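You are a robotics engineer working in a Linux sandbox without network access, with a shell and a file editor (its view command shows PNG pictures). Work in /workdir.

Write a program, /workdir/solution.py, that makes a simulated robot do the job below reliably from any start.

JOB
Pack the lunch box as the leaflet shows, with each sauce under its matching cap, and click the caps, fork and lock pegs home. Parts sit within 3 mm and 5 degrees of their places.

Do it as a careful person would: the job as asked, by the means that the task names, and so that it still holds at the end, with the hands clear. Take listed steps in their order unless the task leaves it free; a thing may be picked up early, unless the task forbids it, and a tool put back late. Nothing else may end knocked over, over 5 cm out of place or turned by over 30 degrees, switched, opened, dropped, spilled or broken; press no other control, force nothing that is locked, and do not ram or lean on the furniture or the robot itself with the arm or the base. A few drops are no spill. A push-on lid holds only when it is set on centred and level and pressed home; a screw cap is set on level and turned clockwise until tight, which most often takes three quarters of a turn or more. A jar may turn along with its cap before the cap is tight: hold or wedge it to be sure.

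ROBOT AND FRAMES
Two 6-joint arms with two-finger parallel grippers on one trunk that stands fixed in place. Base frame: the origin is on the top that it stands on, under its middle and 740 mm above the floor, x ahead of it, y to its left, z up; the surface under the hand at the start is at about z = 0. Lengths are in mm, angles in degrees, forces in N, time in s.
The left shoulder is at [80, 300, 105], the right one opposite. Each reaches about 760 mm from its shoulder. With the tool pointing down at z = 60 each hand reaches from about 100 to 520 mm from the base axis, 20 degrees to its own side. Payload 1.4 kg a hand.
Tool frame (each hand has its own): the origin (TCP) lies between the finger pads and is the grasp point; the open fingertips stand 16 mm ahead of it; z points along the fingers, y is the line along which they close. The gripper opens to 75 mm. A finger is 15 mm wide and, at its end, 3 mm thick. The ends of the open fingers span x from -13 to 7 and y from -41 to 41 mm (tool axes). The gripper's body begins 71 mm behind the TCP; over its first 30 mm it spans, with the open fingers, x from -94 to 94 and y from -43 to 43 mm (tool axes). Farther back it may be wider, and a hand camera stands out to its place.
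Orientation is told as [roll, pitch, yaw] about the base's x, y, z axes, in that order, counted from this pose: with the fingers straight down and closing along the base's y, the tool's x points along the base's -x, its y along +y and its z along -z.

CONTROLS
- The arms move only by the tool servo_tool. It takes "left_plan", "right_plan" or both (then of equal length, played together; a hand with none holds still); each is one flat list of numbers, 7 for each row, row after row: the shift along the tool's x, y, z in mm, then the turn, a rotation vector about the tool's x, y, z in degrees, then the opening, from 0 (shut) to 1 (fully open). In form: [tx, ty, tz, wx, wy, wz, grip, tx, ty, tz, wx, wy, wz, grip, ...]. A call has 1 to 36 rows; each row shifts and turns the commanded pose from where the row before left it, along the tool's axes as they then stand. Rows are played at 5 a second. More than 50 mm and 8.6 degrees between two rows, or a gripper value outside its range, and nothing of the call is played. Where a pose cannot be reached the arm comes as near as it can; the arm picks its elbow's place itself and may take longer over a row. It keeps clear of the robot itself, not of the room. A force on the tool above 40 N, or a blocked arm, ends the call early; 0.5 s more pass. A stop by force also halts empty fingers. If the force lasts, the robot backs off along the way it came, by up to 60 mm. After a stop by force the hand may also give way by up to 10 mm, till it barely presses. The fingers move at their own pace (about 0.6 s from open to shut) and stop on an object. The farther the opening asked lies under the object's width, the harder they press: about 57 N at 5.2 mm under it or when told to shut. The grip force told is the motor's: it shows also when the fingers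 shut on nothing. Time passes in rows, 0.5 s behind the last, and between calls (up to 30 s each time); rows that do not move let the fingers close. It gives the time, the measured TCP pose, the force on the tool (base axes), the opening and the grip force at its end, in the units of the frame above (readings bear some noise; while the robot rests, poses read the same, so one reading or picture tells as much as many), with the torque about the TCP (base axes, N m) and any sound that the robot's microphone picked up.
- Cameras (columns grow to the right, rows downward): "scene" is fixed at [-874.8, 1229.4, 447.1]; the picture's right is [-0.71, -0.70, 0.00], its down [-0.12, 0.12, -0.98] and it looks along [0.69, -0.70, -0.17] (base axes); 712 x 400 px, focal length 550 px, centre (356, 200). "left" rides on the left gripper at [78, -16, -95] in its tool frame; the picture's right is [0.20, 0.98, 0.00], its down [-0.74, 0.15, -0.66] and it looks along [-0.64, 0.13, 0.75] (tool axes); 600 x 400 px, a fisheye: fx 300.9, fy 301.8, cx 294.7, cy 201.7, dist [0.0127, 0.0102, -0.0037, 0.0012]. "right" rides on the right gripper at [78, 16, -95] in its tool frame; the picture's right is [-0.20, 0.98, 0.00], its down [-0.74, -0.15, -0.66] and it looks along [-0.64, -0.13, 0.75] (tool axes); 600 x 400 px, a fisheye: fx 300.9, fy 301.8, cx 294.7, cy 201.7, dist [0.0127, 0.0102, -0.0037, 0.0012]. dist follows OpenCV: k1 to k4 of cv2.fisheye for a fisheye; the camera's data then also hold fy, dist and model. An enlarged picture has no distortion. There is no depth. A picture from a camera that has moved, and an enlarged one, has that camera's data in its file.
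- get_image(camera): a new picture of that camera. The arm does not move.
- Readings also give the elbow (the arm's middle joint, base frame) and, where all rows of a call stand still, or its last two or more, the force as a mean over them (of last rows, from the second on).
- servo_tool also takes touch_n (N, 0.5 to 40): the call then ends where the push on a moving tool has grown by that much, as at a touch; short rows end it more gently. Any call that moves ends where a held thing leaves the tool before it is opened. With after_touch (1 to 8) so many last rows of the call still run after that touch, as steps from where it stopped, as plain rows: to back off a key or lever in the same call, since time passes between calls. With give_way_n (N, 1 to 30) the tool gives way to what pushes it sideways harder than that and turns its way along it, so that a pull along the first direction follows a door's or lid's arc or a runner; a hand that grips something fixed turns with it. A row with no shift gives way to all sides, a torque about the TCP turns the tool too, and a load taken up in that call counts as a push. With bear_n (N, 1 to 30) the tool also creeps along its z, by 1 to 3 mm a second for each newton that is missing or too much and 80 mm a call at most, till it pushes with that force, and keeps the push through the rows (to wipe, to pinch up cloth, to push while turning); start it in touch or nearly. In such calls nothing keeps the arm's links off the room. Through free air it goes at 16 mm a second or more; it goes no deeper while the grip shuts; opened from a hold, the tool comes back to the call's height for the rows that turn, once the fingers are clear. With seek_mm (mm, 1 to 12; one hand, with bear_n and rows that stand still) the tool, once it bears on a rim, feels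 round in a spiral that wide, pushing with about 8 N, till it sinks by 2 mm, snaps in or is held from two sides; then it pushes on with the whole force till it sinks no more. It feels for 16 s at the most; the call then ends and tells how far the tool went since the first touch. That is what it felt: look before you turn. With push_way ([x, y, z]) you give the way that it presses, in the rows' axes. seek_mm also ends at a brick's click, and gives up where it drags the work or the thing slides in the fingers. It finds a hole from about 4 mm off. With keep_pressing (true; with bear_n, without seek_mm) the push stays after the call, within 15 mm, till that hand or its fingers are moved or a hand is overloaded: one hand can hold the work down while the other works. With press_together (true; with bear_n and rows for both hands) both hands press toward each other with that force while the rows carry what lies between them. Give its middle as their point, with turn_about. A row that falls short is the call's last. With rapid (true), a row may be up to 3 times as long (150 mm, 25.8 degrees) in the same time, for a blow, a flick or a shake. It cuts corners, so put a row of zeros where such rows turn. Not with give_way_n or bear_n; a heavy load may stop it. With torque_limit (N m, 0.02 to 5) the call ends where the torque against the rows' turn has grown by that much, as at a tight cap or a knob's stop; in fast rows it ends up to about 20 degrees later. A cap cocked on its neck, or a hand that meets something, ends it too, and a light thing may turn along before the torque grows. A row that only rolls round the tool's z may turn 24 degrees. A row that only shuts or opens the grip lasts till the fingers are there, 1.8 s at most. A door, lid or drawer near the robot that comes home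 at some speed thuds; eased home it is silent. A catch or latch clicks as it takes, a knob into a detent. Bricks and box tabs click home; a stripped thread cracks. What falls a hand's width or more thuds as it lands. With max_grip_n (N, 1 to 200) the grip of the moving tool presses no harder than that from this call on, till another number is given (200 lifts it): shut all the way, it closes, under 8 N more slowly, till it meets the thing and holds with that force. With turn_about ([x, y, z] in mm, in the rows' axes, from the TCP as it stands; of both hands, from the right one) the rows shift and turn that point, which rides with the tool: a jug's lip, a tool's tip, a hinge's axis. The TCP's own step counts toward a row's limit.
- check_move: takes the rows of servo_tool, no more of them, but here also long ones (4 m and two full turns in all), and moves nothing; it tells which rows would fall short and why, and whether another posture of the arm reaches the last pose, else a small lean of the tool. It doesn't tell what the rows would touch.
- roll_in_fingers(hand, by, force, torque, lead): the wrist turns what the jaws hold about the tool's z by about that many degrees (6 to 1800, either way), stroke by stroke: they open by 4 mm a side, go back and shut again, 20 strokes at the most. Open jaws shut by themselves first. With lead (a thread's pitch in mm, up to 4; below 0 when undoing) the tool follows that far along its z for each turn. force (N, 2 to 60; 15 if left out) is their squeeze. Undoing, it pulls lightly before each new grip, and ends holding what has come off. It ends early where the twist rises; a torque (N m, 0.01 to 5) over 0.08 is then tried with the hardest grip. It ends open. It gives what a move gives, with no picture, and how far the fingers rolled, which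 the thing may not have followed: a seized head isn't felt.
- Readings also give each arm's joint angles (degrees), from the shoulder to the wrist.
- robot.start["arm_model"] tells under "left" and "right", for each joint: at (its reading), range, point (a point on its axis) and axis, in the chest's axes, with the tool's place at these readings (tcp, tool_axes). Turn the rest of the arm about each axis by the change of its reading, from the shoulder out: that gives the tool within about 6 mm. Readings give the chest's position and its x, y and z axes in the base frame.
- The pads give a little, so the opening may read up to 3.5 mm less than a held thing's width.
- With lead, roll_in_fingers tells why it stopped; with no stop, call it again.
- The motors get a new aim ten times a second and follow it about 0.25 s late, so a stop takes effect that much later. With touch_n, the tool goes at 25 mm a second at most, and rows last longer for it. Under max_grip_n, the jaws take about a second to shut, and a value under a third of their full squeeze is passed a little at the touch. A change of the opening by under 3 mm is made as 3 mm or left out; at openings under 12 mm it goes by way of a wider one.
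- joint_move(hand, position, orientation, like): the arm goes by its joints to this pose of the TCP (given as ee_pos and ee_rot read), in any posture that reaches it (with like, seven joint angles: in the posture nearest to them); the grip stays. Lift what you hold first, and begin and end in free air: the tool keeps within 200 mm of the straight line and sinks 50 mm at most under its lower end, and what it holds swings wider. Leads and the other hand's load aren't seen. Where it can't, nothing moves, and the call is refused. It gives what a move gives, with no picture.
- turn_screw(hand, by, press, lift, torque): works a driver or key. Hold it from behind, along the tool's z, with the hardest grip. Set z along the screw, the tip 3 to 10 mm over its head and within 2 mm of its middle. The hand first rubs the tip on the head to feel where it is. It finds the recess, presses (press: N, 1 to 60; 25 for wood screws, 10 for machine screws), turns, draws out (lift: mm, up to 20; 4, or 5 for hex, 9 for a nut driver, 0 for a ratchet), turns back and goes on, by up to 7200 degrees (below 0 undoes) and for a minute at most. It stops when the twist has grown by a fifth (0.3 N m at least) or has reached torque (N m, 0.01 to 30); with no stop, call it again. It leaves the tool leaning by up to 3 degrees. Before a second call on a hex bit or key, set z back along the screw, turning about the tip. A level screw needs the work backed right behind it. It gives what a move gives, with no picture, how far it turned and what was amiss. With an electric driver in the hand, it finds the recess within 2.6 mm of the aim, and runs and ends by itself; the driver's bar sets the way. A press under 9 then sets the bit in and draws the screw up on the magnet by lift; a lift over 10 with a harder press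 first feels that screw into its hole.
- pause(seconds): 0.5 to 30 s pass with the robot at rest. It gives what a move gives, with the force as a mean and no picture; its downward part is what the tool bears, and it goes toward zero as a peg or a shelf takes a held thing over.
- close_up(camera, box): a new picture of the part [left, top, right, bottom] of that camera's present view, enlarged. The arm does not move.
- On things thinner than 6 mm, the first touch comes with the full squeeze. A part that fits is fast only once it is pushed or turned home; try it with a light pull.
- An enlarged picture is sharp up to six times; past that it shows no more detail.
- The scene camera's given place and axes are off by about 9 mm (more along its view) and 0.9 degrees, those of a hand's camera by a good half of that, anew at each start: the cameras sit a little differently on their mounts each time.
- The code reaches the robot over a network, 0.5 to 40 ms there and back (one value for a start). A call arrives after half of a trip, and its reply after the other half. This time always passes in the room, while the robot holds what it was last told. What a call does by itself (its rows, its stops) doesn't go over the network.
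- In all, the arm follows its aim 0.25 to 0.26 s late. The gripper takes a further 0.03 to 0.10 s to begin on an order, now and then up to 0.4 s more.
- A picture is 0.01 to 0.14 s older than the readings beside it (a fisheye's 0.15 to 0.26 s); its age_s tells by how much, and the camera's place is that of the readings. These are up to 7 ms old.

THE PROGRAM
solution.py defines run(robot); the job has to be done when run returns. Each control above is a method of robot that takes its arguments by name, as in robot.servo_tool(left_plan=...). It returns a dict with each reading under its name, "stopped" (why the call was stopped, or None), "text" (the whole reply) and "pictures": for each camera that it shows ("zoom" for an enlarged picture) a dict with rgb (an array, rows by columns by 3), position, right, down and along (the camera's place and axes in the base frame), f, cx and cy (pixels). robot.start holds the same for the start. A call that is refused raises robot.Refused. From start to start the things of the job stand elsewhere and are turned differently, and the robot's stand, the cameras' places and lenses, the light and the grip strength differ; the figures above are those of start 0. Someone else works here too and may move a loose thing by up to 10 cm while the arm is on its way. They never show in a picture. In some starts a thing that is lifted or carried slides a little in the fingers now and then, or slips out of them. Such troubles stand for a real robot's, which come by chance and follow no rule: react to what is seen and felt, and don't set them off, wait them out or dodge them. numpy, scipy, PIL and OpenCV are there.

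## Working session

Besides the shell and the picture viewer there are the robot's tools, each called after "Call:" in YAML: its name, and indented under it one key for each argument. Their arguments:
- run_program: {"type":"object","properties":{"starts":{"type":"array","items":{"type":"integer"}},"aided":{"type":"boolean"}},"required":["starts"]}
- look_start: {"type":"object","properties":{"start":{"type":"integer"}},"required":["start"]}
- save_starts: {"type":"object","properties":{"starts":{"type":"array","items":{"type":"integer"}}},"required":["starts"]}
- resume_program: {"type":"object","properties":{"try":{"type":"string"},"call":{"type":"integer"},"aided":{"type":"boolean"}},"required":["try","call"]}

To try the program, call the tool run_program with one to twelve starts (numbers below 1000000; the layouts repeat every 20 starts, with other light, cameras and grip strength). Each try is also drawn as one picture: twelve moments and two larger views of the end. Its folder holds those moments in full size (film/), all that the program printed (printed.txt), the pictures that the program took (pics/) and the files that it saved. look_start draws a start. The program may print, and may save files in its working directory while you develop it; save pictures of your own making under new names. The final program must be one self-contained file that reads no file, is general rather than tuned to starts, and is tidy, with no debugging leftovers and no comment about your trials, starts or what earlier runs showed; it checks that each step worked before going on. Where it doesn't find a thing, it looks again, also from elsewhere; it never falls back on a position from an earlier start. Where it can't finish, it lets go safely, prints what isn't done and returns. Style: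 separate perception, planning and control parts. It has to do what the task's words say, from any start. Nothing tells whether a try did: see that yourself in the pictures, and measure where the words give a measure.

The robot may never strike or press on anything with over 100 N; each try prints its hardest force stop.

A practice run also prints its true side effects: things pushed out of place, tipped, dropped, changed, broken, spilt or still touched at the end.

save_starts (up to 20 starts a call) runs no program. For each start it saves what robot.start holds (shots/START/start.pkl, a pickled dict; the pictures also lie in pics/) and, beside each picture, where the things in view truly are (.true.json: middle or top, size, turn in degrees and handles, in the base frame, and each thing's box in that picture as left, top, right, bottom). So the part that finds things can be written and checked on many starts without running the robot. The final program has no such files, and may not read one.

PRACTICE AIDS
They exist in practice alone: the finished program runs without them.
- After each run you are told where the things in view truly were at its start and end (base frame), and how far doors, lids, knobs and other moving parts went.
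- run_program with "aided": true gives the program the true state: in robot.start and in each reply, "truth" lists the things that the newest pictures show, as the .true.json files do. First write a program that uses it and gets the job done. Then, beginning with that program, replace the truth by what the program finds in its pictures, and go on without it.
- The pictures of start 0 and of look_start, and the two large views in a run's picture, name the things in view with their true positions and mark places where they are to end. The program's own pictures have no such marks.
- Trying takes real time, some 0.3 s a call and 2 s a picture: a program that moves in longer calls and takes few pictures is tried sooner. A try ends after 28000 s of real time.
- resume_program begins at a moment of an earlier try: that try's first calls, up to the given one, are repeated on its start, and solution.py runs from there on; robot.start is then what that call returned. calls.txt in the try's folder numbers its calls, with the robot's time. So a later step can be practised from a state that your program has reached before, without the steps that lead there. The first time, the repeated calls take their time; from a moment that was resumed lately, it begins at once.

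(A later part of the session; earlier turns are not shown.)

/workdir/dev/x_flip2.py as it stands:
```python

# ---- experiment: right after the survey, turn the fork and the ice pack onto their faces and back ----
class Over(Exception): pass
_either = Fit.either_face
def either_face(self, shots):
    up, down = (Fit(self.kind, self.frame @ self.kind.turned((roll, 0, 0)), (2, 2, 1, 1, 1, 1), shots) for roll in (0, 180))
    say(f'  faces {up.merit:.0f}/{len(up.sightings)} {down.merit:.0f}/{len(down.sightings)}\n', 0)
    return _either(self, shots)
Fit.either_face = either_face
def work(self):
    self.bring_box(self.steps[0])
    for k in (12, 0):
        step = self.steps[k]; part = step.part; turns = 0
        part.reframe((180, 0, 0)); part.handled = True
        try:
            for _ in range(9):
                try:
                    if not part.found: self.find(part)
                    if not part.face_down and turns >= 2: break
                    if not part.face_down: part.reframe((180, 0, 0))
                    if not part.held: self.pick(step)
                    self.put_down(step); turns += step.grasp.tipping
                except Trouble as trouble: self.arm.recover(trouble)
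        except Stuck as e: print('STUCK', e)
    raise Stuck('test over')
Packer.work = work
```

```bash
cd /workdir; cat src/c_vision.py | sed -n 200,393p; cat dev/flip.py; cat dev/x_flip2.py
```

```text
        """Whether this match, made with more doubt than the other, explains the picture clearly better."""
        likelier = self.good() and self.evidence(self.prior) > self.evidence(other.prior) + 2.5
        return self.good() and self.support > other.support + (-0.02 if likelier else 0.1)


def guesses(rates, offsets, worth, spread, noise, count=120):
    """Pose corrections that each agree with a few borders drawn by chance."""
    dice = np.random.default_rng(len(rates))
    changes, spreads = np.zeros((count, len(spread))), np.tile(spread, (count, 1, 1))
    chance = worth.max(1) + 1e-6
    for _ in range(14):
        point = dice.choice(len(rates), count, p=chance / chance.sum())
        pull = np.einsum("hij,hj->hi", spreads, rates[point])
        variance = (pull * rates[point]).sum(1) + (2 * noise[point]) ** 2
        miss = offsets[point] - (rates[point] * changes).sum(1)[:, None]
        odds = np.c_[worth[point] * np.exp(-0.5 * miss ** 2 / variance[:, None]), np.full(count, 0.05)]
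        drawn = (odds.cumsum(1) < dice.random(count)[:, None] * odds.sum(1)[:, None]).sum(1)
        gain = pull * ((drawn < miss.shape[1]) / variance)[:, None]
        changes += gain * miss[np.arange(count), np.minimum(drawn, miss.shape[1] - 1)][:, None]
        spreads -= gain[:, :, None] * pull[:, None, :]
    return changes


def refine(changes, rates, offsets, worth, stiffness, noise, weight, widths):
    """Draws each correction toward the borders near it; gives them with their merits and information."""
    for width in widths:
        miss = offsets - (changes @ rates.T)[:, :, None]
        near = worth * np.exp(-0.5 * (miss / (width * noise[:, None])) ** 2)
        share = near / (near.sum(2, keepdims=True) + 0.15) * (weight / noise ** 2)[:, None]
        information = np.einsum("hn,ni,nj->hij", share.sum(2), rates, rates, optimize=True) + stiffness
        changes = np.linalg.solve(information, ((share * offsets).sum(2) @ rates)[..., None])[..., 0]
    merit = 2 * weight * np.log1p(near.max(2) / 0.15).sum(1) - 0.5 * ((changes @ stiffness) * changes).sum(1)
    return changes, merit, information


def match(view, shape, frame, spread, others=(), shade=True):
    """Fits a thing's outline to the picture, starting from frame with the covariance spread."""
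    prior = block_diag(spread, 1.0)
    stiffness, change = np.linalg.inv(prior), np.zeros(7)
    for widest in (45, 10, 4, 2.5):
        contour = Contour(view, shape, frame @ pose_of(change), others)
        if len(contour.points) < 8:
            return Match(np.zeros(6), spread, spread)
        rates = slopes(lambda step: (view.pixels(carry(frame @ pose_of(change[:6] + step), contour.points))
                                     * contour.normals).sum(1), 6)
        blurred = np.isin(contour.colours, ("clear", "rim"))
        rates = np.c_[rates, np.hypot(0.25, 0.1 * contour.scale) * (1 + blurred)]  # how much fatter it may look
        noise = np.hypot(0.3, 0.12 * contour.scale)
        doubt = np.sqrt(((rates @ prior) * rates).sum(1)).max()
        reach = np.ceil(np.clip(3 * doubt + 2, 2.5, widest))
        offsets, worth = contour.borders(view, reach, shade)
        offsets += (rates[:, :6] @ change[:6])[:, None]
        weight = min(0.5, 40 / len(rates))
        changes = change[None]
        if reach > 4:
            changes = np.r_[changes, guesses(rates, offsets, worth, prior, noise)]
            changes, merit, _ = refine(changes, rates, offsets, worth, stiffness, noise, weight, (4,))
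            changes = changes[np.argsort(-merit)[:12]]
        changes, merit, information = refine(changes, rates, offsets, worth, stiffness, noise, weight, (3, 2, 1.5, 1.5))
        change = changes[merit.argmax()]
    found = ((np.abs(offsets - (rates @ change)[:, None]) < 2.5 * noise[:, None]) & (worth > 0.15)).any(1)
    needed = np.where(np.isin(contour.colours, FAINT), 0.25, 1.0)
    sideways, lengths = needed[:, None] * (rates[:, :2] / contour.scale[:, None]) ** 2, 4 * needed / contour.scale
    return Match(change[:6], spread, np.linalg.inv(information[merit.argmax()])[:6, :6],
                 support=found @ needed / needed.sum(), length=found @ lengths, in_view=lengths.sum(),
                 weakest=(found @ sideways / (sideways.sum(0) + 1)).min(), surprise=change @ stiffness @ change)


def sample(layer, pixels):
    columns, rows = np.moveaxis(pixels.round().astype(int), -1, 0)
    return layer[rows.clip(0, layer.shape[0] - 1), columns.clip(0, layer.shape[1] - 1)]


@dataclass
class Shot:
    """A picture, its camera's pose, and the hands and the other things as (shape, pose in the camera's axes)."""
    view: View
    camera: np.ndarray
    hands: list
    known: list


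def resting(shape, axes):
    """The pose with these axes at which the shape's mark is over the origin and its lowest point level with it."""
    frame = pose(axes=axes) @ pose((0, 0, -(shape.mark or (0, 0))[1]))
    return lifted(frame, -extent(shape.corners, frame)[0])


def likely_poses(shot, kind, places, step, axes=np.eye(3), count=5):
    """The poses on a grid of places, at any yaw of these axes, at which the picture shows most of the kind's outline.

    What the hands hide is left out, and so is colour that the known things account for. Gives (score, pose) pairs.
    """
    view, to_camera, shape = shot.view, inverse(shot.camera), kind.shape_at(axes)
    hidden, rest = view.covered(shot.hands), resting(shape, axes)
    taken = {solid.colour: view.covered(shot.known, solid.colour) for solid in shape.looks}
    if shape.mark:
        colour, height = shape.mark
        alike = (unlikeness(view.rgb, colour) < (0.3 if colour in VEILED else 0.75)) & ~view.covered(shot.known, colour)
        pixels = view.pixels(carry(to_camera, places + carry(rest, (0, 0, height))))
        alike = cv2.dilate(alike.astype(np.uint8), np.ones((3, 3), np.uint8)) > 0
        places = places[view.shows(pixels) & sample(alike, pixels)]

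    def scores_of(contour, frame, shifts, which):
        pixels = view.pixels(carry(frame, contour.points[which]) + (shifts @ shot.camera[:3, :3])[:, None])
        across = (contour.normals * np.maximum(0.8 * step * contour.scale, 2)[:, None])[which]
        visible, worth = view.shows(pixels) & ~sample(hidden, pixels), np.zeros(pixels.shape[:2])
        for colour in set(contour.colours[which]):
            mine = contour.colours[which] == colour
            inner, outer = pixels[:, mine] - across[mine], pixels[:, mine] + across[mine]
            ends = ends_colour(colour, sample(view.rgb, inner), sample(view.rgb, outer))
            worth[:, mine] = ends * ~sample(taken[colour], inner)
        needed = np.where(np.isin(contour.colours[which], FAINT), 0.25, 1.0)
        return (worth * visible) @ needed / (0.75 * visible @ needed + 0.25 * needed.sum())

    period = kind.period if abs(axes[2, 2]) > 0.99 else 360
    turn_step = min(20, np.degrees(1.6 * step / shape.radius))
    tiles = np.unique(places[:, :2] // (30 * step), axis=0, return_inverse=True)[1].ravel()
    scored = []
    for tile, yaw in itertools.product(set(tiles), np.linspace(0, period, int(period / turn_step) + 1, endpoint=False)):
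        spots = places[tiles == tile]
        middle = spots.mean(0)
        frame = to_camera @ flat_pose(*middle, yaw) @ rest
        contour = Contour(view, shape, frame, spacing=max(3, shape.radius / 10), clipped=False)
        few = np.nonzero(~np.isin(contour.colours, FAINT))[0]
        if len(few) < 8:
            continue
        spots = spots[np.argsort(-scores_of(contour, frame, spots - middle, few[::len(few) // 16 + 1]))[:60]]
        scores = scores_of(contour, frame, spots - middle, slice(None))
        scored += [(scores[i], spots[i], yaw) for i in np.argsort(-scores)[:10] if scores[i] > 0.25]
    best = []
    for score, spot, yaw in sorted(scored, key=lambda entry: -entry[0]):
        new = (np.linalg.norm(spot - other) > 3 * step or abs(wrap(yaw - turned, period or 360)) > 3 * turn_step
               for _, other, turned in best)
        if len(best) < count and all(new):
            best.append((score, spot, yaw))
    return [(score, flat_pose(*spot, yaw) @ rest) for score, spot, yaw in best]


class Fit:
    """A pose fitted to several shots in turn, from a guess with a doubt (in level axes about the thing's middle)."""

    def __init__(self, kind, frame, doubt, shots, favour=0.0):
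        self.kind, self.frame, self.shots, self.merit, self.sightings = kind, frame, shots, favour, []
        shape, root = kind.shape_at(frame), adjoint(inverse(frame) @ pose(self.middle))
        self.spread, between = (root * doubt) @ (root * doubt).T, (root * SHOT_DOUBT) @ (root * SHOT_DOUBT).T
        for shot in shots:
            expected = inverse(shot.camera) @ self.frame
            found = match(shot.view, shape, expected, self.spread + between, shot.hands + shot.known)
            self.merit += 3 * found.length - 2 * found.in_view - found.surprise
            if found.good():
                self.frame, self.spread = self.frame @ pose_of(found.change), found.spread
                self.sightings.append((shot, self.frame))
            elif not self.sightings:
                break
        self.spread = self.spread + between

    @property
    def middle(self):
        return carry(self.frame, (0, 0, self.kind.shape.height / 2))

    def either_face(self, shots):
        """This fit, or that of the thing on its other face if the shots bear that out clearly better."""
        up, down = (Fit(self.kind, self.frame @ self.kind.turned((roll, 0, 0)), (2, 2, 1, 1, 1, 1), shots)
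                    for roll in (0, 180))
        return down if len(down.sightings) > 1 and down.merit > up.merit + 50 else self

    def brightness(self, points):
        """For each sighting, the log brightness at rows of points of the thing; nan where they are hidden."""
        for shot, frame in self.sightings:
            seen = carry(inverse(shot.camera) @ frame, points.reshape(-1, 3))
            pixels = shot.view.pixels(seen)
            clear = shot.view.shows(pixels)
            for other, there in shot.hands + shot.known:
                for solid in other.bulk:
                    clear &= solid.entry(inverse(there)[:3, 3], carry(inverse(there), seen)) > 0.97
            light = np.log(shot.view.colours(pixels[None])[0].max(-1) + 12)
            yield np.where(clear, light, np.nan).reshape(points.shape[:2])

    def shows_rim(self):
        """Whether the upper face of a round thing is darker inside than at its edge, as a hollow is."""
        shape, angles = self.kind.shape, np.linspace(0, 2 * np.pi, 36, endpoint=False)
        ring = np.c_[np.cos(angles), np.sin(angles)]
        rings = np.array([level(ring * (shape.radius - inset), shape.height) for inset in np.arange(0, 5.1, 0.5)])
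        steps = np.concatenate([light[1:4].max(0) - light[5:9].min(0) for light in self.brightness(rings)])
        return np.isfinite(steps).any() and np.nanmedian(steps) > 0.04

    def relief(self, low, high):
        """How uneven the middle of a plate's upper face looks, between two heights of the plate."""
        x, z = np.meshgrid(np.arange(-22, 22.1), np.arange(low, high + 0.1))
        points = np.stack([x, np.full(x.shape, 3 * np.sign(self.frame[2, 1])), z], -1)
        bends = np.concatenate([np.diff(light[::2, ::2], 2, axis).ravel()
                                for light in self.brightness(points) for axis in (0, 1)])
        return np.nanmean(np.abs(bends)) if np.isfinite(bends).any() else 0
"""flip.py [runs]: merit of the fitted face and of the other one, for logged finds of the ice pack and the fork"""
from v import *
dirs=[d for a in (sys.argv[1:] or ['0[3-9]']) for d in sorted(glob.glob(f'/workdir/runs/{a}*'))]
for d in dirs:
    if not os.path.exists(d+'/trace.txt') or not os.path.exists(d+'/log.pkl'): continue
    import re
    t=open(d+'/trace.txt').read(); fs=list(re.finditer(r'found (ice pack|fork)@(\d+)([^\n]*)',t))
    if not fs: continue
    R=Run(d.split('/')[-1])
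    for m in fs:
        name,n=m[1],int(m[2]);kind=KINDS[name]
        fr=[k['frame'] for i,a,k in R.N if i==n and a==('fit',name)]
        sh=[(i,k) for i,a,k in R.N if n-12<i<=n and a==('shot',name)][-3:][::-1]
        if not fr or fr[0] is None or len(sh)<3: continue
        shots=[Shot(R.view(i,k['gains']),k['camera'],R.others(k)[:2],R.others(k)[2:]) for i,k in sh]
        h=kind.shape.height/2;other=pose((0,0,h),turn((180,0,0)))@pose((0,0,-h))
        f=fr[0] if fr[0][2,2]>0 else fr[0]@other
        s=''
        for doubt in ((2,2,1,1,1,1),(2,2,3,2,2,1)):
            a,b=(Fit(kind,g,doubt,shots) for g in (f,f@other)); s+=f' up {a.merit:.0f}/{len(a.sightings)} down {b.merit:.0f}/{len(b.sightings)} |'
        print(d.split('/')[-1],name,n,s,m[3],flush=True)

# ---- experiment: right after the survey, turn the fork and the ice pack onto their faces and back ----
_either = Fit.either_face
def either_face(self, shots):
    up, down = (Fit(self.kind, self.frame @ self.kind.turned((roll, 0, 0)), (2, 2, 1, 1, 1, 1), shots) for roll in (0, 180))
    say(f'  faces {up.merit:.0f}/{len(up.sightings)} {down.merit:.0f}/{len(down.sightings)}\n', 0)
    return _either(self, shots)
Fit.either_face = either_face
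def work(self):
    self.bring_box(self.steps[0])
    for k in (12, 0):
        step = self.steps[k]; part = step.part; turns = 0
        part.reframe((180, 0, 0)); part.handled = True
        try:
            for _ in range(9):
                try:
                    if not part.found: self.find(part)
                    if not part.face_down and turns >= 2: break
                    if not part.face_down: part.reframe((180, 0, 0))
                    if not part.held: self.pick(step)
                    self.put_down(step); turns += step.grasp.tipping
                except Trouble as trouble: self.arm.recover(trouble)
        except Stuck as e: print('STUCK', e)
    raise Stuck('test over')
Packer.work = work
```

```bash
cd /workdir; cat src/d_estimate.py | sed -n 140,352p; sed -n 130,281p src/b_models.py
```

```text
    def shape(self):
        return hand_shape(round(max(self.opening, 0) * 5) / 5)

    @property
    def root(self):
        """The base frame, as this arm's foot has it."""
        return self.joints.parent.pose @ self.joints.stand

    def angles_for(self, tools):
        """The readings at which the tool truly has these poses."""
        flanges = inverse(self.root) @ tools @ inverse(self.flange.local @ self.tool.local)
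        return joints_for(self.side, flanges) - self.joints.offsets

    def tool_at(self, angles):
        return self.root @ chain(self.side, angles + self.joints.offsets)[0] @ self.flange.local @ self.tool.local


class Thing(Node):
    """A thing of the job. It counts as found for as long as pictures bear out its pose."""

    def __init__(self, belief, kind):
        super().__init__(belief, None, np.eye(4), np.zeros(6))
        self.kind, self.name, self.vagueness = kind, kind.name, kind.vagueness
        self.found = self.handled = False

    @property
    def held(self):
        return self.parent is not None and not isinstance(self.parent, Thing)

    @property
    def shape(self):
        return self.held and self.kind.in_hand or self.kind.shape_at(self.pose)

    @property
    def middle(self):
        return carry(self.pose, (0, 0, self.kind.shape.height / 2))

    @property
    def face_down(self):
        return self.kind in ENDS and tilt_of(self.pose) > 60

    def lose(self):
        self.attach(None)
        self.found = False

    def reframe(self, vector):
        """Turns the axes of a thing about its middle. It looks the same that way, and carries nothing."""
        other, change = self.kind.turned(vector), np.eye(len(self.belief.spread))
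        change[self.slot, self.slot] = adjoint(inverse(other))
        self.belief.spread = change @ self.belief.spread @ change.T
        self.local = self.local @ other


class World:
    """The hands and the things, kept up to date from pictures."""

    def __init__(self, start):
        self.belief = Belief()
        self.hands = {name: Hand(self.belief, name, start) for name in SIDES}
        self.things, self.holders = [], []

    def add(self, kind):
        self.things.append(Thing(self.belief, kind))
        return self.things[-1]

    def others(self, *left_out):
        return [thing for thing in self.things if thing.found and thing not in left_out]

    def obstacles(self, *left_out):
        """What takes up room, as (shape, pose)."""
        return [(thing.shape, thing.pose) for thing in self.others(*left_out) if not thing.held] + self.holders

    def occupied(self, places, left_out):
        """Whether each place lies well inside one of the other things."""
        depths = [solid.distance(carry(inverse(thing.pose), places))
                  for thing in self.others(left_out) for solid in thing.shape.bulk]
        return np.min(depths + [np.zeros(len(places))], axis=0) < -4

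    def floor(self, places):
        """The height of what lies under each place: a tray, the box's floor or the table."""
        height = np.zeros(len(places))
        for vessel in self.others():
            if vessel.kind in (TRAY, BOX):
                inside = vessel.shape.looks[0].distance(carry(inverse(vessel.pose), level(places[:, :2], 7))) < 0
                height[inside] = 4
        return height

    def hand_shapes(self, camera):
        return [(hand.shape, inverse(camera.pose) @ hand.tool.pose) for hand in self.hands.values()]

    def thing_shapes(self, camera, left_out):
        return [(thing.shape, inverse(camera.pose) @ thing.pose) for thing in self.others(left_out)]

    def shot(self, hand, view, thing):
        return Shot(view, hand.camera.pose, self.hand_shapes(hand.camera), self.thing_shapes(hand.camera, thing))

    def sight(self, hand, view, thing):
        others = self.hand_shapes(hand.camera) + self.thing_shapes(hand.camera, thing)
        prior = self.belief.between(hand.camera, thing)[1]
        return match(view, thing.shape, inverse(hand.camera.pose) @ thing.pose, prior, others, shade=thing.found)

    def see_fingers(self, hand, view):
        """Learns how the camera sits on the hand from the outline of the fingers."""
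        prior = self.belief.between(hand.camera, hand.tool)[1]
        found = match(view, hand.shape, inverse(hand.camera.local), prior)
        if found.support > 0.5:
            self.belief.learn(hand.camera, hand.tool, found)

    def see(self, hand, view, thing, shaken=None, repeated=False):
        """Updates a thing that is about where it is expected, or, if that fits better, off by the doubt shaken.

        A repeated view of the same kind tells nothing new unless it plainly shows that the thing has moved.
        """
        before = self.belief.spread.copy()
        found = self.sight(hand, view, thing)
        if shaken is not None:
            thing.loosen(*shaken)
            again = self.sight(hand, view, thing)
            if again.beats(found) and (not repeated or again.support > min(0.85, found.support + 0.25)):
                found, repeated = again, False
            else:
                self.belief.spread = before
        if found.good() and not repeated:
            self.belief.learn(hand.camera, thing, found)
        return found

    def search(self, hand, view, thing, middle, radius, lowest=0):
        """Looks for an upright thing within radius of middle: on the table, or on a tray if lowest is above it."""
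        known = thing.parent, thing.local, thing.found, self.belief.spread.copy()
        step = np.clip(thing.shape.radius / 16, 2.5, 10)
        places = grid(middle, radius, step)
        before, thing.found = thing.pose, False
        places = level(places, self.floor(places))
        free = ~self.occupied(places + (0, 0, thing.kind.shape.height / 2), thing)
        places = places[free & (places[:, 2] >= lowest)] + (0, 0, 0.75 * thing.kind.rest)
        rise, tilt, turns = 0.2 + 0.4 * thing.kind.rest, 12 / thing.shape.radius, bool(thing.kind.period)
        tried = []
        for _, frame in likely_poses(self.shot(hand, view, thing), thing.kind, places, step):
            turned = yaw_of(before) - yaw_of(frame)
            frame = frame @ flat_pose(0, 0, 0, turned - wrap(turned, thing.kind.period) if turns else turned)
            thing.reset(None, frame, (step, step, rise, tilt, tilt, 6 * turns))
            found = self.sight(hand, view, thing)
            whole = found.sure() and found.weakest > 0.55 and found.length > 2 * thing.shape.radius
            if whole and not self.occupied(thing.middle[None] + frame[:3, :3] @ found.change[:3], thing)[0]:
                tried.append((found, frame))
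        thing.parent, thing.local, thing.found, self.belief.spread = known
        if tried:
            found, frame = max(tried, key=lambda entry: entry[0].support + entry[0].weakest - 0.008 * entry[0].surprise)
            thing.reset(None, frame, (200, 200, rise, tilt, tilt, 60 * turns))
            self.belief.learn(hand.camera, thing, found)
            thing.found = True
        return bool(tried)

    def locate(self, thing, shots, middle, radius, ruled_out=()):
        """The best fit to these pictures of a thing that may lie anyhow, on anything, or None."""
        kind, step = thing.kind, np.clip(thing.kind.shape.radius / 9, 3, 6)
        places = grid(middle, radius, step)
        top = np.zeros(len(places))
        for shape, frame in self.obstacles(thing):
            near = outside(shape, frame, places) < kind.shape.radius
            top[near] = np.maximum(top[near], extent(shape.corners, frame)[1])
        places = np.concatenate([level(places[top >= height - 12], height) for height in (2, 18, 36, 54, 72)])
        guessed = [(*guess, shots[first:] + shots[:first])
                   for roll, pitch in kind.lies for first, shot in enumerate(shots[:2])
                   for guess in likely_poses(shot, kind, places, step, turn((0, pitch, 0)) @ turn((roll, 0, 0)), 3)]
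        taken = [other.middle for other in [*self.others(thing), *ruled_out] if other.kind is kind]
        fits, favour = [], 4 * kind.shape.radius ** 0.5 * len(shots)  # for lying square, and again for lying low
        for _, frame, in_turn in sorted(guessed, key=lambda guess: -guess[0])[:8 + 4 * len(shots)]:
            fits.append(Fit(kind, frame, (4, 4, 9, 12, 12, 8), in_turn))
            if np.abs(frame[2, :3]).max() > 0.99:
                fits.append(Fit(kind, frame, (4, 4, 9, 1, 1, 8), in_turn, favour))
        fits = [fit for fit in fits if fit.sightings and not self.occupied(fit.middle[None], thing)[0]
                and all(np.linalg.norm(fit.middle - place) > 15 for place in taken)]
        for fit in sorted(fits, key=lambda fit: -fit.merit)[:3]:
            gap = extent(kind.shape.corners, fit.frame)[0] - self.floor(fit.middle[None])[0]
            if abs(gap) < 10:
                square = np.abs(fit.frame[2, :3]).max() > 0.997
                doubt = (3, 3, 0.4, 1, 1, 3) if square else (3, 3, 1.5, 4, 4, 3)
                fits.append(Fit(kind, lifted(fit.frame, -gap), doubt, fit.shots, favour * (2 if square else 0.5)))
        return max(fits, key=lambda fit: (len(fit.sightings) > 0, fit.merit), default=None)

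    def adopt(self, hand, thing, fit):
        """Takes a fit to the hand's last pictures for the thing's pose."""
        kind, before = thing.kind, thing.pose
        thing.reset(hand.camera, inverse(hand.camera.pose) @ fit.frame, np.zeros(6))
        self.belief.spread[thing.slot, thing.slot] = fit.spread
        thing.attach(None)
        thing.found, on_edge = True, tilt_of(fit.frame) > 60
        if kind.hollow and (fit.frame[:3, 2] @ before[:3, 2] < 0 if on_edge else fit.shows_rim()):
            thing.reframe((180, 0, 0))
        if kind in DIVIDERS and on_edge and fit.relief(4.7, 20.7) > fit.relief(30, 46):
            thing.reframe((180, 0, 0))  # the handle is at the other edge
        if not kind.period:  # a round thing gets a level y axis
            thing.reframe((0, 0, np.degrees(np.arctan2(thing.pose[2, 1], thing.pose[2, 0]))))
        if kind is WRAP:  # it is nearly round, and rolls back onto its flat side once it is turned a little
            roll = np.degrees(np.arctan2(thing.pose[2, 1], thing.pose[2, 2]))
            thing.reframe((np.clip(roll, -20, 20) - roll, 0, 0))

    def read_marks(self, hand, view, box):
        """The colours that mark the three rings, or None. Turns the box's frame so that they lie at -y."""
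        camera = inverse(box.pose) @ hand.camera.pose
        hidden = view.covered(self.hand_shapes(hand.camera))
        for way in BOTH:
            spots = level(way * np.array(POT_RINGS), 4.5)
            pixels = view.pixels(carry(inverse(camera), spots))
            blocked = np.min([solid.entry(camera[:3, 3], spots) for solid in box.shape.bulk], axis=0) < 1
            if (view.shows(pixels) & ~sample(hidden, pixels) & ~blocked).all():
                rgb = sample(view.rgb, pixels)
                colours = min(itertools.permutations(POTS), key=lambda order: sum(map(unlikeness, rgb, order)))
                if all(unlikeness(pixel, colour) < unlikeness(pixel, "teal") for pixel, colour in zip(rgb, colours)):
                    box.reframe((0, 0, 90 - 90 * way))
                    return colours
        return None

@dataclass(eq=False)
class Kind:
    """A sort of thing; turned by its period it is the same again, and a round one has none."""
    name: str
    shape: Shape
    period: float
    lies: list = None
    toppled: Shape = None  # how it looks from the side or from below
    in_hand: Shape = None  # how it looks in the fingers, if they squeeze or shade it
    holder: Shape = None  # what it stands in or lies on at first
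    vagueness: float = 1.0  # how loosely its outline follows the model
    rest: float = 0.0  # how far its holder raises it
    hollow: bool = False  # whether only a rim tells its underside from its top

    def turned(self, vector):
        """The pose of such a thing, in its former axes, after a turn about its middle."""
        half = self.shape.height / 2
        return pose((0, 0, half), turn(vector)) @ pose((0, 0, -half))

    def shape_at(self, frame):
        return self.toppled if self.toppled and tilt_of(frame) > 40 else self.shape


def walls(x, y, thickness, z0, z1, colour):
    return ([block(s * x, s * (x - thickness), -y + 3, y - 3, z0, z1, colour) for s in BOTH]
            + [block(-x + 3, x - 3, s * y, s * (y - thickness), z0, z1, colour) for s in BOTH])


def tray_kind():
    rings = [level(rounded(-145 + cut, 145 - cut, -130 + cut, 130 - cut, 12 - cut), z)
             for cut, z in ((1.7, 0), (0, 11), (1, 12.3))]
    bulk = walls(144, 129, 3, 1, 13, "grey") + [block(-142, 142, -127, 127, 1, 4, "grey", 10)]
    return Kind("tray", Shape([Solid(np.concatenate(rings), "grey")], bulk), 180, vagueness=8)


def box_kind():
    rings = [level(rounded(-95 + cut, 95 - cut, -75 + cut, 75 - cut, 9.9 - cut), z)
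             for cut, z in ((4.7, 0), (0, 4.7), (0, 65.3), (0.7, 66))]
    ears = [block(-14.9, 14.9, s * 73, s * 98.9, 56.3, 66, "teal") for s in BOTH]
    holes = [disc(4.5, 66, "hole", 0, s * 88) for s in BOTH]
    ribs = [block(s * 86, s * 92, -1, 11, 4, 54, "teal") for s in BOTH] + [block(47, 59, -72, -66, 4, 54, "teal")]
    pocket = [block(s * 28, s * 81, y, y + 7, 4, 12, "blue") for s in BOTH for y in (12, 65)]  # it mirrors the pack
    shell = walls(95, 75, 3, 4.7, 66, "teal") + [block(-91, 91, -71, 71, 0.7, 4, "teal", 6)]
    looks = [Solid(np.concatenate(rings), "teal")] + ears + holes
    return Kind("lunch box", Shape(looks, shell + ears + ribs + pocket, mark=("teal", 30)), 180)


def ice_pack_kind():
    lobe = block(29.7, 77.7, -23.5, 23.5, 0, 16, None, 6.4, 1.5).corners
    neck = [(x, s * (y - cut), z) for x, y in ((19.9, 14.5), (29.7, 23.5)) for s in BOTH
            for cut, z in ((1.5, 0), (0, 1.5), (0, 14.5), (1.5, 16))]
    lobes = [Solid(np.r_[lobe[lobe[:, 0] > 60], neck] * (s, 1, 1), "blue") for s in BOTH]
    stroke = block(3.5, 11.5, -0.05, 0.05, 15.95, 16, "stroke", flat=True)
    stars = [stroke.moved(flat_pose(53.2 * s, 0, 0, yaw)) for s in BOTH for yaw in range(0, 360, 60)]
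    shape = Shape(lobes + [block(-23, 23, -14.5, 14.5, 0, 16, "blue", 0, 1.5)] + stars, mark=("blue", 12))
    return Kind("ice pack", shape, 180, STAYS_FLAT)


def wrap_kind():
    def shape(width):
        ring = [(width / 2 * np.cos(angle), 16 * np.sin(angle)) for angle in np.arange(20) * np.pi / 10]
        pieces = [("red", [(-6, 1), (6, 1)])] + [("white", [(6 * s, 1), (36 * s, 1)]) for s in BOTH]
        pieces += [("green", [(36 * s, 0.97), (60 * s, 0.97), (67.7 * s, 0.78)]) for s in BOTH]
        return Shape([Solid([(x, size * y, 16 + size * z) for x, size in profile for y, z in ring], colour)
                      for colour, profile in pieces], mark=("red", 28))
    return Kind("wrap", shape(37), 180, STAYS_FLAT[:2] + [(0, 45)], in_hand=shape(31), vagueness=4)


def divider_kind(name, length):
    plate, handle = (-length / 2, length / 2, -2.05, 2.05), (-14.7, 14.7, -5.8, 5.8)
    body = [block(*plate, 0, 50.7, "cream"), block(*handle, 36, 50.5, "cream")]
    tops = [block(*plate, 50.7, 50.75, "glare"), block(*handle, 50.5, 50.55, "glare")]
    face = [block(-14.7, 14.7, s * 5.8, s * 5.85, 36, 50.5, "rim", flat=True) for s in BOTH]
    close_by = Shape([body[0], block(-15, 15, -5.9, 5.9, 36, 50.6, "cream", 3, 1.5)])
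    holder = Shape([block(s * (length / 2 - 26), s * (length / 2 - 4), -9, 9, 0, 12) for s in BOTH])
    return Kind(name, Shape(body + tops, mark=("cream", 45)), 180, TOPPLES,
                Shape(body + face, mark=("cream", 25)), close_by, holder)


def pot_kind(colour, sauce, through_wall):
    body = lathe([(16.3, 0), (18.1, 1.8), (17.9, 44)], "clear")
    if colour == "white":  # the wall does not change this colour
        shape = Shape([disc(17.1, 38.5, colour), disc(17.6, 44, "rim"), body], mark=(colour, 38.5))
    else:
        shape = Shape([disc(17.1, 38.5, colour), disc(17.4, 44, colour), body], overlap=(0, 1), mark=(colour, 38.5))
    sauce_body = lathe([(17.6, 2), (17.6, 38.5)], through_wall)
    ends = [disc(17.9, 44, "rim"), disc(17.5, 1.5, "rim")]
    toppled = Shape([sauce_body] + ends, [sauce_body, body], mark=(through_wall, 22))
    return Kind(f"{sauce} pot", shape, 0, ROLLS[:5], toppled)


def cap_kind(colour):
    profile = [(20.45, 0), (20.45, 11), (19.5, 12)]
    looks = lathe(profile[colour == "white":], colour)  # in the shade, a white side is as grey as the tray
    whole = Shape([lathe(profile, colour)], mark=(colour, 6))
    shape = Shape([looks], [lathe(profile)], mark=(colour, 10))
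    return Kind(f"{colour} cap", shape, 0, ROLLS[:4], toppled=whole, in_hand=whole, hollow=True)


def shaker_kind():
    body, top = [(10.45, 0), (10.45, 33.8)], [(10.45, 33.8), (10.45, 45.7), (7.8, 49)]
    looks = [lathe([(10.5, 12), (10.5, 34)], "pink"), lathe(top, "metal"), disc(8, 49, "metal")]
    bulk = [lathe(body, "pink"), lathe(top)]
    toppled = Shape(bulk[:1] + looks[1:], bulk, mark=("pink", 20))
    return Kind("shaker", Shape(looks, bulk, mark=("pink", 20)), 0, ROLLS[:5], toppled,
                holder=Shape([lathe([(15, 0), (15, 12)])]), vagueness=2)


def lid_kind():
    ears = [block(-14.8, 14.8, s * 73, s * 98.9, 9.2, 10.8, "white") for s in BOTH]
    fittings = [block(-31.7, 31.7, -3.3, 11.1, 10.8, 31, "teal", 3, 2.5),
                block(-18, 18, -51.6, -32.5, 10.8, 19.2, "teal")]
    looks = [block(-95, 95, -75, 75, 9.2, 10.8, "white", 10, 0.6)] + ears + fittings
    holes = [disc(5, 10.8, "hole", 0, s * 88) for s in BOTH]
    shape = Shape(looks + holes, looks + [block(-91, 91, -71, 71, 0, 9.2, None, 7)], mark=("teal", 25))
    return Kind("lid", shape, 360, STAYS_FLAT)


def closed_box_kind():
    lid = [[solid.moved(LID_SEAT) for solid in solids] for solids in (LID.shape.looks, LID.shape.bulk)]
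    body = [solid for solid in BOX.shape.looks if not solid.flat]
    return Kind("closed box", Shape(body + lid[0], body + lid[1], mark=("teal", 85)), 360)


def fork_kind():
    def plate(*corners):
        return Solid([(x, y, z) for x, y in corners for z in (3, 3.7)], "green")
    head = plate(*[(x, s * y) for x, y in ((21, 6.1), (32.2, 11.9), (44, 11.9)) for s in BOTH])
    tines = [plate((43, s * 11.9), (43, s * 5.9), (64, s * 10.2), (64, s * 8)) for s in BOTH]
    middle = plate((43, 3), (43, -3), (64, 1), (64, -1))
    shape = Shape([block(-63.8, 21.5, -5.7, 5.7, 0, 10.8, "green", 1.3, 1.3), head, middle] + tines, mark=("green", 8))
    return Kind("fork", shape, 360, STAYS_FLAT, holder=Shape([block(-55, 25, -12, 12, -7, 0)]), rest=7)


def peg_kind():
    head = lathe([(7.85, 13.3), (8.85, 14.3), (8.85, 27.1), (6.4, 30)], "orange")
    whole = [head, lathe([(4.3, 0), (4.3, 13.3)], "orange")]
    return Kind("lock peg", Shape([head], whole, mark=("orange", 23)), 0, ROLLS, Shape(whole, mark=("orange", 21)),
                holder=Shape([lathe([(8, 0), (8, 13)])]))


POT_RINGS = [(-68, -36), (-22, -36), (24, -36)]
LID_SEAT = flat_pose(0, 0, 60)
TRAY, BOX, LID, ICE_PACK, WRAP = tray_kind(), box_kind(), lid_kind(), ice_pack_kind(), wrap_kind()
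CLOSED_BOX, SHAKER, FORK, PEG = closed_box_kind(), shaker_kind(), fork_kind(), peg_kind()
LONG_DIVIDER, SHORT_DIVIDER = divider_kind("long divider", 182), divider_kind("short divider", 73)
DIVIDERS = (LONG_DIVIDER, SHORT_DIVIDER)
POTS = {"red": pot_kind("red", "ketchup", "mauve"), "yellow": pot_kind("yellow", "mustard", "tan"),
        "white": pot_kind("white", "mayo", "milky")}
CAPS = {colour: cap_kind(colour) for colour in POTS}
ENDS = {ICE_PACK: (-58, 47), FORK: (-52, 12)}  # the x at which a flat thing is held to be turned over, and its width
```

```bash
cd /workdir; sed -n 1,360p src/e_plan.py
```

```text
# ======================================================================================
# Planning: the leaflet
# ======================================================================================

PAD = pose((0, 0, 10))  # the middle of the pads' contact, in the tool's axes
LEANS = (0, 6, 12, 18, -6)  # of the tool about its closing line; above zero the camera sinks


@dataclass(eq=False)
class Grasp:
    """Ways for one hand to hold a part that is so wide between the fingers."""
    hand: Hand
    holds: np.ndarray  # poses of the tool in the part's axes
    width: float
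    rises: tuple = (0,)  # how far above its seat the part may be let go; none if it must be taken anew for that
    shallow: bool = False  # whether the fingertips rest on the part
    tipping: bool = False  # whether it serves to turn the part over

    def only(self, hold):
        return replace(self, holds=hold[None])


@dataclass(eq=False)
class Step:
    """How one part is held and where the leaflet puts it."""
    kind: Kind
    hand: str
    grip: tuple  # where the pads take it, in its own axes
    width: float
    squeeze: float
    onto: Kind
    seat: np.ndarray  # its final pose, in the axes of what it goes onto
    guide: float  # how far above its seat it first comes between guides
    push: float = 0.0  # the force that clicks it home
    proud: float = 3.8  # how far above its seat it may come to rest before it is let go or pushed
    shut: float = 0.0  # the opening asked to hold it; a soft thing is squeezed no further
    tilts: tuple = (0,)  # turns about its length at which it may be set down
    jiggle: tuple = ()  # shifts (x, y) that take it off the rim of a shallow pocket
    guided: bool = True  # whether its seat centres it
    entry: tuple = ()  # (rise, shift, pitch) by which one end goes in first and is set against its wall
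    regrip: tuple = None  # where the pads take it once it is in its clip
    part: Thing = None
    host: Thing = None
    grasp: Grasp = None  # how it was last taken
    spot: np.ndarray = None  # where it is to be put down for another grasp, if anywhere
    goal: np.ndarray = None  # the pose, like seat, that it is brought to
    misses: int = 0
    clicked: bool = False

    @property
    def pushed_in_fingers(self):
        return 0 < 2 * self.push < self.squeeze

    def tool(self, rise, shift=(0, 0), pitch=0):
        """The tool's pose at which the held part is so far above and beside its goal, and pitched about its foot."""
        there = pose(self.goal[:3, 3] + (*shift, 0), turn((0, pitch, 0)) @ self.goal[:3, :3])
        return lifted(self.host.pose @ there @ inverse(self.part.local), rise)

    def offset(self):
        """How the part is shifted and turned from its goal, in the host's axes."""
        there = inverse(self.host.pose) @ self.part.pose
        return np.r_[there[:3, 3] - self.goal[:3, 3], turn_of(there[:3, :3] @ self.goal[:3, :3].T)]

    def nearest_seat(self):
        """The seat, with the part the same way round as it is now."""
        there = inverse(self.host.pose) @ self.part.pose
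        return max(self.seat @ spins(self.kind), key=lambda seat: np.trace(inverse(seat) @ there))

    def error(self):
        """How far the part is beside and above its seat, and how far it is turned or tilted."""
        miss = six_of(inverse(self.host.pose @ self.nearest_seat()) @ self.part.pose)
        return np.linalg.norm(miss[:2]), miss[2], np.linalg.norm(miss[3:6 if self.kind.period else 5])

    def in_seat(self):
        beside, above, turned = self.error()
        if self.jiggle:  # one end may be on the pocket's rim
            top = extent(self.kind.shape.corners, inverse(self.host.pose @ self.seat) @ self.part.pose)[1]
            return beside < 2.6 and top < self.kind.shape.height + 3
        return beside < (2.6 if self.guided else 2.0) and above < 2.6 and turned < 6

    def presume_seated(self, doubt):
        """Takes the part to be in its seat."""
        self.part.reset(self.host, self.nearest_seat(), np.multiply(doubt, (1, 1, 1, 1, 1, bool(self.kind.period))))

    def over_seat(self):
        """Whether a push from above is all that the part may still need."""
        beside, above, turned = self.error()
        return beside < 3 and above < max(self.proud, self.guide - 10) + 2 and turned < 15

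    def off_its_catch(self):
        """Whether the part is down in its clip, but has to be slid along it before it can click."""
        beside, above, turned = self.error()
        return self.push and not self.guided and 1.4 < beside < 10 and above < self.proud and turned < 6


def leaflet_steps(ring_colours):
    """The leaflet's steps in order, for a box whose three rings are marked with these colours."""
    steps = [Step(ICE_PACK, "left", (0, 0, 12), 30, 25, BOX, flat_pose(0, 42, 4), 6.5, proud=2.5, tilts=(0, 4, 7),
                  jiggle=((0, 4), (5, 0), (-5, 0), (1, -5))),
             Step(WRAP, "left", (0, 0, 16), 36, 5, BOX, flat_pose(0, 42, 20), 2, shut=31.3, tilts=(0, 4, 7),
                  guided=False),
             Step(LONG_DIVIDER, "left", (0, 0, 45), 12, 30, BOX, flat_pose(0, 5, 4), 62, proud=42,
                  entry=((68, -3, 2), (66, -3, 5), (65, 2.5, 5), (56.5, 2, 0), (55, 0, 0))),
             Step(SHORT_DIVIDER, "left", (0, 0, 45), 12, 30, BOX, flat_pose(53, -34.5, 4, 90), 62, proud=42)]
    steps += [Step(POTS[colour], "left", (0, 0, 33), 36, 18, BOX, flat_pose(*ring, 4), 10)
              for colour, ring in zip(ring_colours, POT_RINGS)]
    steps += [Step(CAPS[colour], "right", (0, 0, 8.5), 41, 15, POTS[colour], flat_pose(0, 0, 36), 8.5, 15, 4.5)
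              for colour in ring_colours]
    steps += [Step(SHAKER, "left", (0, 0, 41), 21, 15, BOX, flat_pose(75, -36, 4), 12),
              Step(LID, "right", (0, 4, 20), 14, 50, BOX, LID_SEAT, 7),
              Step(FORK, "right", (-8, 0, 11), 12, 30, CLOSED_BOX, flat_pose(8.1, -42, 75.3), 5, 15, 4.5,
                   guided=False, regrip=(-38, 0, 9))]
    return steps + [Step(PEG, "left", (0, 0, 24.5), 18, 50, CLOSED_BOX, flat_pose(0, y, 56), 14.8, 15, 12.5)
                    for y in (88, -88)]


def spins(kind):
    """The turns about its upright axis that leave a thing of this kind the same."""
    return np.array([flat_pose(0, 0, 0, yaw) for yaw in np.arange(0, 360, kind.period or 15)])


def holds_at(grip, yaws, leans):
    """Tool poses that take a thing at the point grip, in the thing's axes."""
    return np.array([pose(grip, turn((0, 0, yaw)) @ turn((0, -lean, 0))) @ DOWN @ inverse(PAD)
                     for lean in leans for yaw in yaws])


def usual_grasp(step, hand):
    grip = step.regrip if step.regrip and step.part.parent is step.host else step.grip
    return Grasp(hand, holds_at(grip, (0, 180) if step.kind.period == 360 else (0,), LEANS), step.width)


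def awkward_grasp(step, hand):
    """Holds for a part that has fallen."""
    if step.kind in DIVIDERS:  # by the ends of the handle, which stands out from the plate
        leans = np.array([-90, -60, -55, -50, -45, -40, 40, 45, 50, 55, 60, 90])
        out = np.sign(leans) * (1.8 + 6 * np.abs(np.sin(np.radians(leans))) + 4.7 * np.cos(np.radians(leans)))
        holds = [holds_at((0, -y, 43), (90,), (lean,))[0] for lean, y in zip(leans, out)]
        return Grasp(hand, np.array(holds), 29.5, (0, 18, 24, 30, 36), shallow=True)
    if step.kind.period:
        return Grasp(hand, holds_at(step.grip, (0, 180), (-35, -20, 28, 40)), step.width, ())
    leans = [sign * lean for sign in BOTH for lean in (20, 30, 40, 45, 50, 60, 75, 90, 110, 130, 135, 140, 160, 180)]
    middle = step.kind.shape.mark[1] if step.kind is PEG else step.kind.shape.height / 2
    heights = middle + (step.grip[2] - middle) * np.clip(1.6 * np.cos(np.radians(leans)), -1, 1)
    holds = [holds_at((0, 0, z), (0,), (lean,))[0] for lean, z in zip(leans, heights)]
    return Grasp(hand, np.array(holds), step.width, ())


def underside_grasp(step, hand):
    """Holds to move a flat part that lies face down."""
    grasp = usual_grasp(step, hand)
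    return replace(grasp, holds=step.kind.turned((180, 0, 0)) @ grasp.holds, rises=())


def tipping_grasp(step, hand):
    """Holds by one end of a flat part that lies face down, leaning toward the other."""
    x, width = ENDS[step.kind]
    holds = step.kind.turned((180, 0, 0)) @ holds_at((x, 0, step.grip[2]), (180,), (-35, -30, -25))
    return Grasp(hand, holds, width, (), tipping=True)


# ======================================================================================
# Planning: taking and placing
# ======================================================================================

MAST = (Shape([lathe([(65, 0), (65, 600)])]), np.eye(4))
TABLE = (Shape([block(-900, 900, -900, 900, -200, 0)]), np.eye(4))
FRONT_EDGE = 470  # the leaflet stands beyond this x
# Merits: of what cannot be done, of the least worth trying, of what will do without more ado, and of the best.
UNFIT, POOREST, FAIR, BEST = -9.0, -0.7, 0.3, 1.44


def body_margin(hand, tools, angles):
    """How far the fingers and the camera stay from the robot's mast, the arm's own foot and the other arm's side."""
    points = np.c_[(0, 0, 10, 1), (-80, 0, -50, 1), camera_mount(hand.side)[:, 3]]
    tip, heel, camera = np.moveaxis((inverse(hand.root) @ tools @ points)[..., :3, :], -1, 0)
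    gaps = [(tip, 106), (heel, 92), (camera, 48), (tip - shoulder(hand.side), 85)]
    gaps = [np.linalg.norm(gap[..., :2], axis=-1) - least for gap, least in gaps]
    near, from_foot = (gaps[-1] < 170) & ~np.isnan(angles).any(-1), np.full(gaps[-1].shape, np.inf)
    from_foot[near] = foot_margin(hand.side, angles[near])
    return np.min(gaps + [from_foot] + [hand.side * point[..., 1] + 205 for point in (tip, heel, camera)], axis=0)


def reach_margin(hand, tools):
    """By about how many degrees the joints stay inside their ranges, and the arm off the robot, at each tool pose."""
    angles = hand.angles_for(tools)
    margins = np.minimum(angles - JOINT_RANGE[:, 0], JOINT_RANGE[:, 1] - angles)
    margins[..., 2] = np.minimum(margins[..., 2], angles[..., 2] - 25)
    return np.minimum(np.nan_to_num(margins.min(-1), nan=-90), 0.5 * body_margin(hand, tools, angles))


def clearance(points, frames, obstacles, enough=6.0):
    """How far the points stay from the obstacles, (shape, pose) each, for each pose that carries them."""
    poses, span = frames.reshape(-1, 4, 4), np.linalg.norm(points, axis=1).max()
    least = np.full(len(poses), enough)
    for shape, frame in obstacles:
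        close = np.nonzero(outside(shape, frame, poses[:, :2, 3]) < span + enough)[0]
        for some in np.array_split(close, len(close) // 500 + 1):
            relative = inverse(frame) @ poses[some]
            cloud = points @ np.swapaxes(relative[:, :3, :3], 1, 2) + relative[:, None, :3, 3]
            owner, point = np.nonzero(cloud[..., 2] < shape.height + enough)
            cloud = cloud[owner, point]
            for solid in shape.bulk:
                near = ((cloud > solid.corners.min(0) - enough) & (cloud < solid.corners.max(0) + enough)).all(-1)
                np.minimum.at(least, some[owner[near]], solid.distance(cloud[near]))
    return least.reshape(frames.shape[:-2])


def headroom(obstacles, place=None):
    """A height at which things pass over the obstacles, or over those near a place."""
    return 14 + max([50] + [extent(shape.corners, frame)[1] for shape, frame in obstacles
                            if place is None or outside(shape, frame, place[:2]) < 90])


def rate(hand, tools, lift, room):
    """Rates tool poses by reach, there and lifted, and by the room for the hand; below zero they will not do."""
    margin = np.minimum(reach_margin(hand, tools), reach_margin(hand, lifted(tools, lift)))
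    by_reach, by_room = np.minimum((margin - 2) / 10, 1.2), np.minimum((room + 1) / 5, 1.2)
    front = (tools[..., 0, :] @ np.c_[(-94, 0, -53, 1), (100, 0, -104, 1), (-85, 0, -166, 1)]).max(-1)
    merits = np.minimum(by_reach, by_room) + 0.1 * (by_reach + by_room) - 0.005 * (front - FRONT_EDGE).clip(0)
    for failed in hand.failures:
        near = np.linalg.norm((tools - failed)[..., :3, 3], axis=-1) < 40
        merits -= 0.3 * (near & (np.einsum("...ij,ij", tools[..., :3, :3], failed[:3, :3]) > 2.8))
    return merits


def weaker(one, other):
    """The merit of two things that both have to work."""
    return np.minimum(one, other) + 0.075 * (np.maximum(one, other) - BEST)


def rate_picks(world, part, frame, grasp):
    """For each hold on a part at this pose: the best spin of the part to take it at, and the merit of that."""
    obstacles, variants = world.obstacles(part) + [TABLE], spins(part.kind)
    tools = frame @ variants @ grasp.holds[:, None]
    room = clearance(hand_points(grasp.width + 12), tools, obstacles)
    merits = rate(grasp.hand, tools, max(headroom(obstacles, frame[:3, 3]) - frame[2, 3], 45), room)
    merits -= 3 * (tools[..., 2, 2] + 0.55).clip(0) + 0.5 * np.abs(tools[..., 2, 1])
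    return variants[merits.argmax(1)], merits.max(1)


def goals_for(step, grasp):
    """The poses in the host's axes that the part may be brought to, those at which it is let go, and their costs."""
    half = np.abs(step.kind.shape.corners[:, 1]).max() * (step.kind is not WRAP)
    away = half * np.array([0, 0.2, 1])  # keeps the lower edge off the floor and off the pocket's rim
    tilted = {tilt: pose(away * np.sin(np.radians(tilt)), turn((tilt, 0, 0))) for tilt in step.tilts}
    options = [(step.seat @ tilted[tilt] @ spin, rise, 0.01 * (tilt + rise))
               for tilt in step.tilts for spin in spins(step.kind) for rise in grasp.rises]
    goals, rises, costs = (np.array(column) for column in zip(*options))
    return goals, np.array([lifted(goal, rise) for goal, rise in zip(goals, rises)]), costs


def rate_places(world, step, grasp):
    """For each hold: the best goal for the part, how far above that it is let go, and the merit."""
    goals, releases, costs = goals_for(step, grasp)
    obstacles, seat = world.obstacles(step.part), (step.host.pose @ step.seat)[:3, 3]
    tools = step.host.pose @ releases @ grasp.holds[:, None]
    room = clearance(hand_points(grasp.width + 5), tools, obstacles)
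    merits = rate(grasp.hand, tools, headroom(obstacles, seat) - seat[2] - min(grasp.rises), room) - costs
    best = merits.argmax(1)
    return goals[best], (releases - goals)[best, 2, 3], merits.max(1)


def ways_to_rest(part):
    """The turns from upright at which the part may be put down."""
    if part.face_down:
        return [(180, 0, 0)]
    if part.kind in DIVIDERS:
        return [(84, 0, 0)] + [(0, 0, 0)] * part.held
    return [(0, 0, 0)] + [(0, 90, 0)] * (not part.kind.period and (part.kind.hollow or bool(tilt_of(part.pose) > 20)))


def free_spots(world, part, ways=()):
    """Poses at which the part can rest clear of everything, one array for each way of resting."""
    kind, obstacles = part.kind, world.obstacles(part) + [MAST]
    places = np.mgrid[150:411:26, -416:417:26].reshape(2, -1).T
    places = level(places, world.floor(places))
    for way in ways or ways_to_rest(part):
        rest = resting(kind.shape, turn(way))
        low, high = carry(rest, kind.shape.corners).min(0) - 6, carry(rest, kind.shape.corners).max(0) + 6
        xs, ys = (np.linspace(a, b + 1, int((b - a) / 10) + 1) for a, b in zip(low[:2], high[:2]))
        plot = np.array(list(itertools.product(xs, ys, (7, 60))))
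        yaws = range(0, 360, 15) if kind.period or any(way) else (0,)
        frames = np.array([flat_pose(*place, yaw) for place in places for yaw in yaws])
        frames = frames[clearance(plot, frames, obstacles) >= 6]
        if len(frames):
            yield frames[np.random.default_rng(0).permutation(len(frames))[:900]] @ rest


def rate_spots(world, part, spots, grasp):
    """The merit of each hold at each of these poses of the part, which differ only in place and yaw."""
    relative = spins(part.kind) @ grasp.holds[:, None]
    points, tools = hand_points(grasp.width + 12), spots[0] @ relative
    above_floor = extent(points, tools)[0] - extent(part.kind.shape.corners, spots[0])[0]
    hold, spin = np.nonzero((np.abs(tools[..., 2, 1]) < 0.1) & (above_floor > 0) & (tools[..., 2, 2] < -0.55))
    tools = spots[:, None] @ relative[hold, spin]
    spot, way = np.nonzero(rate(grasp.hand, tools, 70, 6) > FAIR)
    room = np.minimum(clearance(points, tools[spot, way], world.obstacles(part)), above_floor[hold, spin][way])
    merits = np.full((len(spots), len(grasp.holds)), UNFIT)
    np.maximum.at(merits, (spot, hold[way]), rate(grasp.hand, tools[spot, way], 70, room))
    return merits


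def rate_tippings(world, part, grasp):
    """For each hold: the best pose from which the part, stood on its far end, tips onto its foot, and the merit."""
    spots, end = next(free_spots(world, part, [(0, 0, 0)]), None), pose((part.kind.shape.corners[:, 0].max(), 0, 0))
    if spots is None:
        raise Stuck(f"there is no room to turn the {part.name} over")
    spots = spots @ end @ pose(axes=turn((0, 72, 0))) @ inverse(end)
    tools = spots @ grasp.holds[:, None]
    merits = rate(grasp.hand, tools, 40, clearance(hand_points(FULL_OPENING), tools, world.obstacles(part) + [TABLE]))
    return spots[merits.argmax(1)], merits.max(1)


def rate_onward(world, step, grasp):
    """For each hold, the merit of what it is meant for."""
    if grasp.tipping:
        return rate_tippings(world, step.part, grasp)[1]
    return rate_places(world, step, grasp)[2] if grasp.rises else np.full(len(grasp.holds), UNFIT)


def plan_pick(world, step):
    """How to take the part, and the pose at which to put it down for another grasp first (or None)."""
    part = step.part
    makers = (tipping_grasp, underside_grasp) if part.face_down else (usual_grasp, awkward_grasp)
    all_grasps = [make(step, hand) for make in makers for hand in world.hands.values()]
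    for grasps in ([makers[0](step, world.hands[step.hand])], all_grasps):
        ways = [grasp.only(hold) for grasp in grasps for hold in grasp.holds]
        turned, picks = map(np.concatenate, zip(*[rate_picks(world, part, part.pose, grasp) for grasp in grasps]))
        onward = np.concatenate([rate_onward(world, step, grasp) for grasp in grasps])
        merits = weaker(picks, onward) - 0.15 * np.abs([way.holds[0, 2, 0] for way in ways])
        options = [(merits.max(), merits.argmax(), None)]
        if merits.max() > FAIR:
            break
    else:
        options += plan_regrasps(world, part, grasps, picks, onward)
    merit, best, spot = max(options, key=lambda option: option[0])
    if merit < POOREST:
        raise Stuck(f"the {part.name} lies where the fingers cannot take it")
    way = ways[best]
    if spot is not None:
        spot = spot @ rate_picks(world, part, spot, way)[0][0] @ inverse(turned[best])
    elif way.tipping:
        spot = rate_tippings(world, part, way)[0][0] @ inverse(turned[best])
    return way.only(turned[best] @ way.holds[0]), spot


def plan_regrasps(world, part, grasps, picks, onward):
    """The best (merit, hold, first spot) for putting the part down once, twice and so on, on its way to its seat."""
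    groups, options = list(free_spots(world, part)), []
    if groups:
        spots = np.concatenate(groups)
        there = np.block([[rate_spots(world, part, group, grasp) for grasp in grasps] for group in groups])
        for count in range(1, 5):
            via = weaker(there, weaker(there, onward).max(1)[:, None])
            onward = via.max(0)
            best = weaker(picks, onward).argmax()
            options.append((weaker(picks, onward)[best] - 0.12 * count, best, spots[via[:, best].argmax()]))
```

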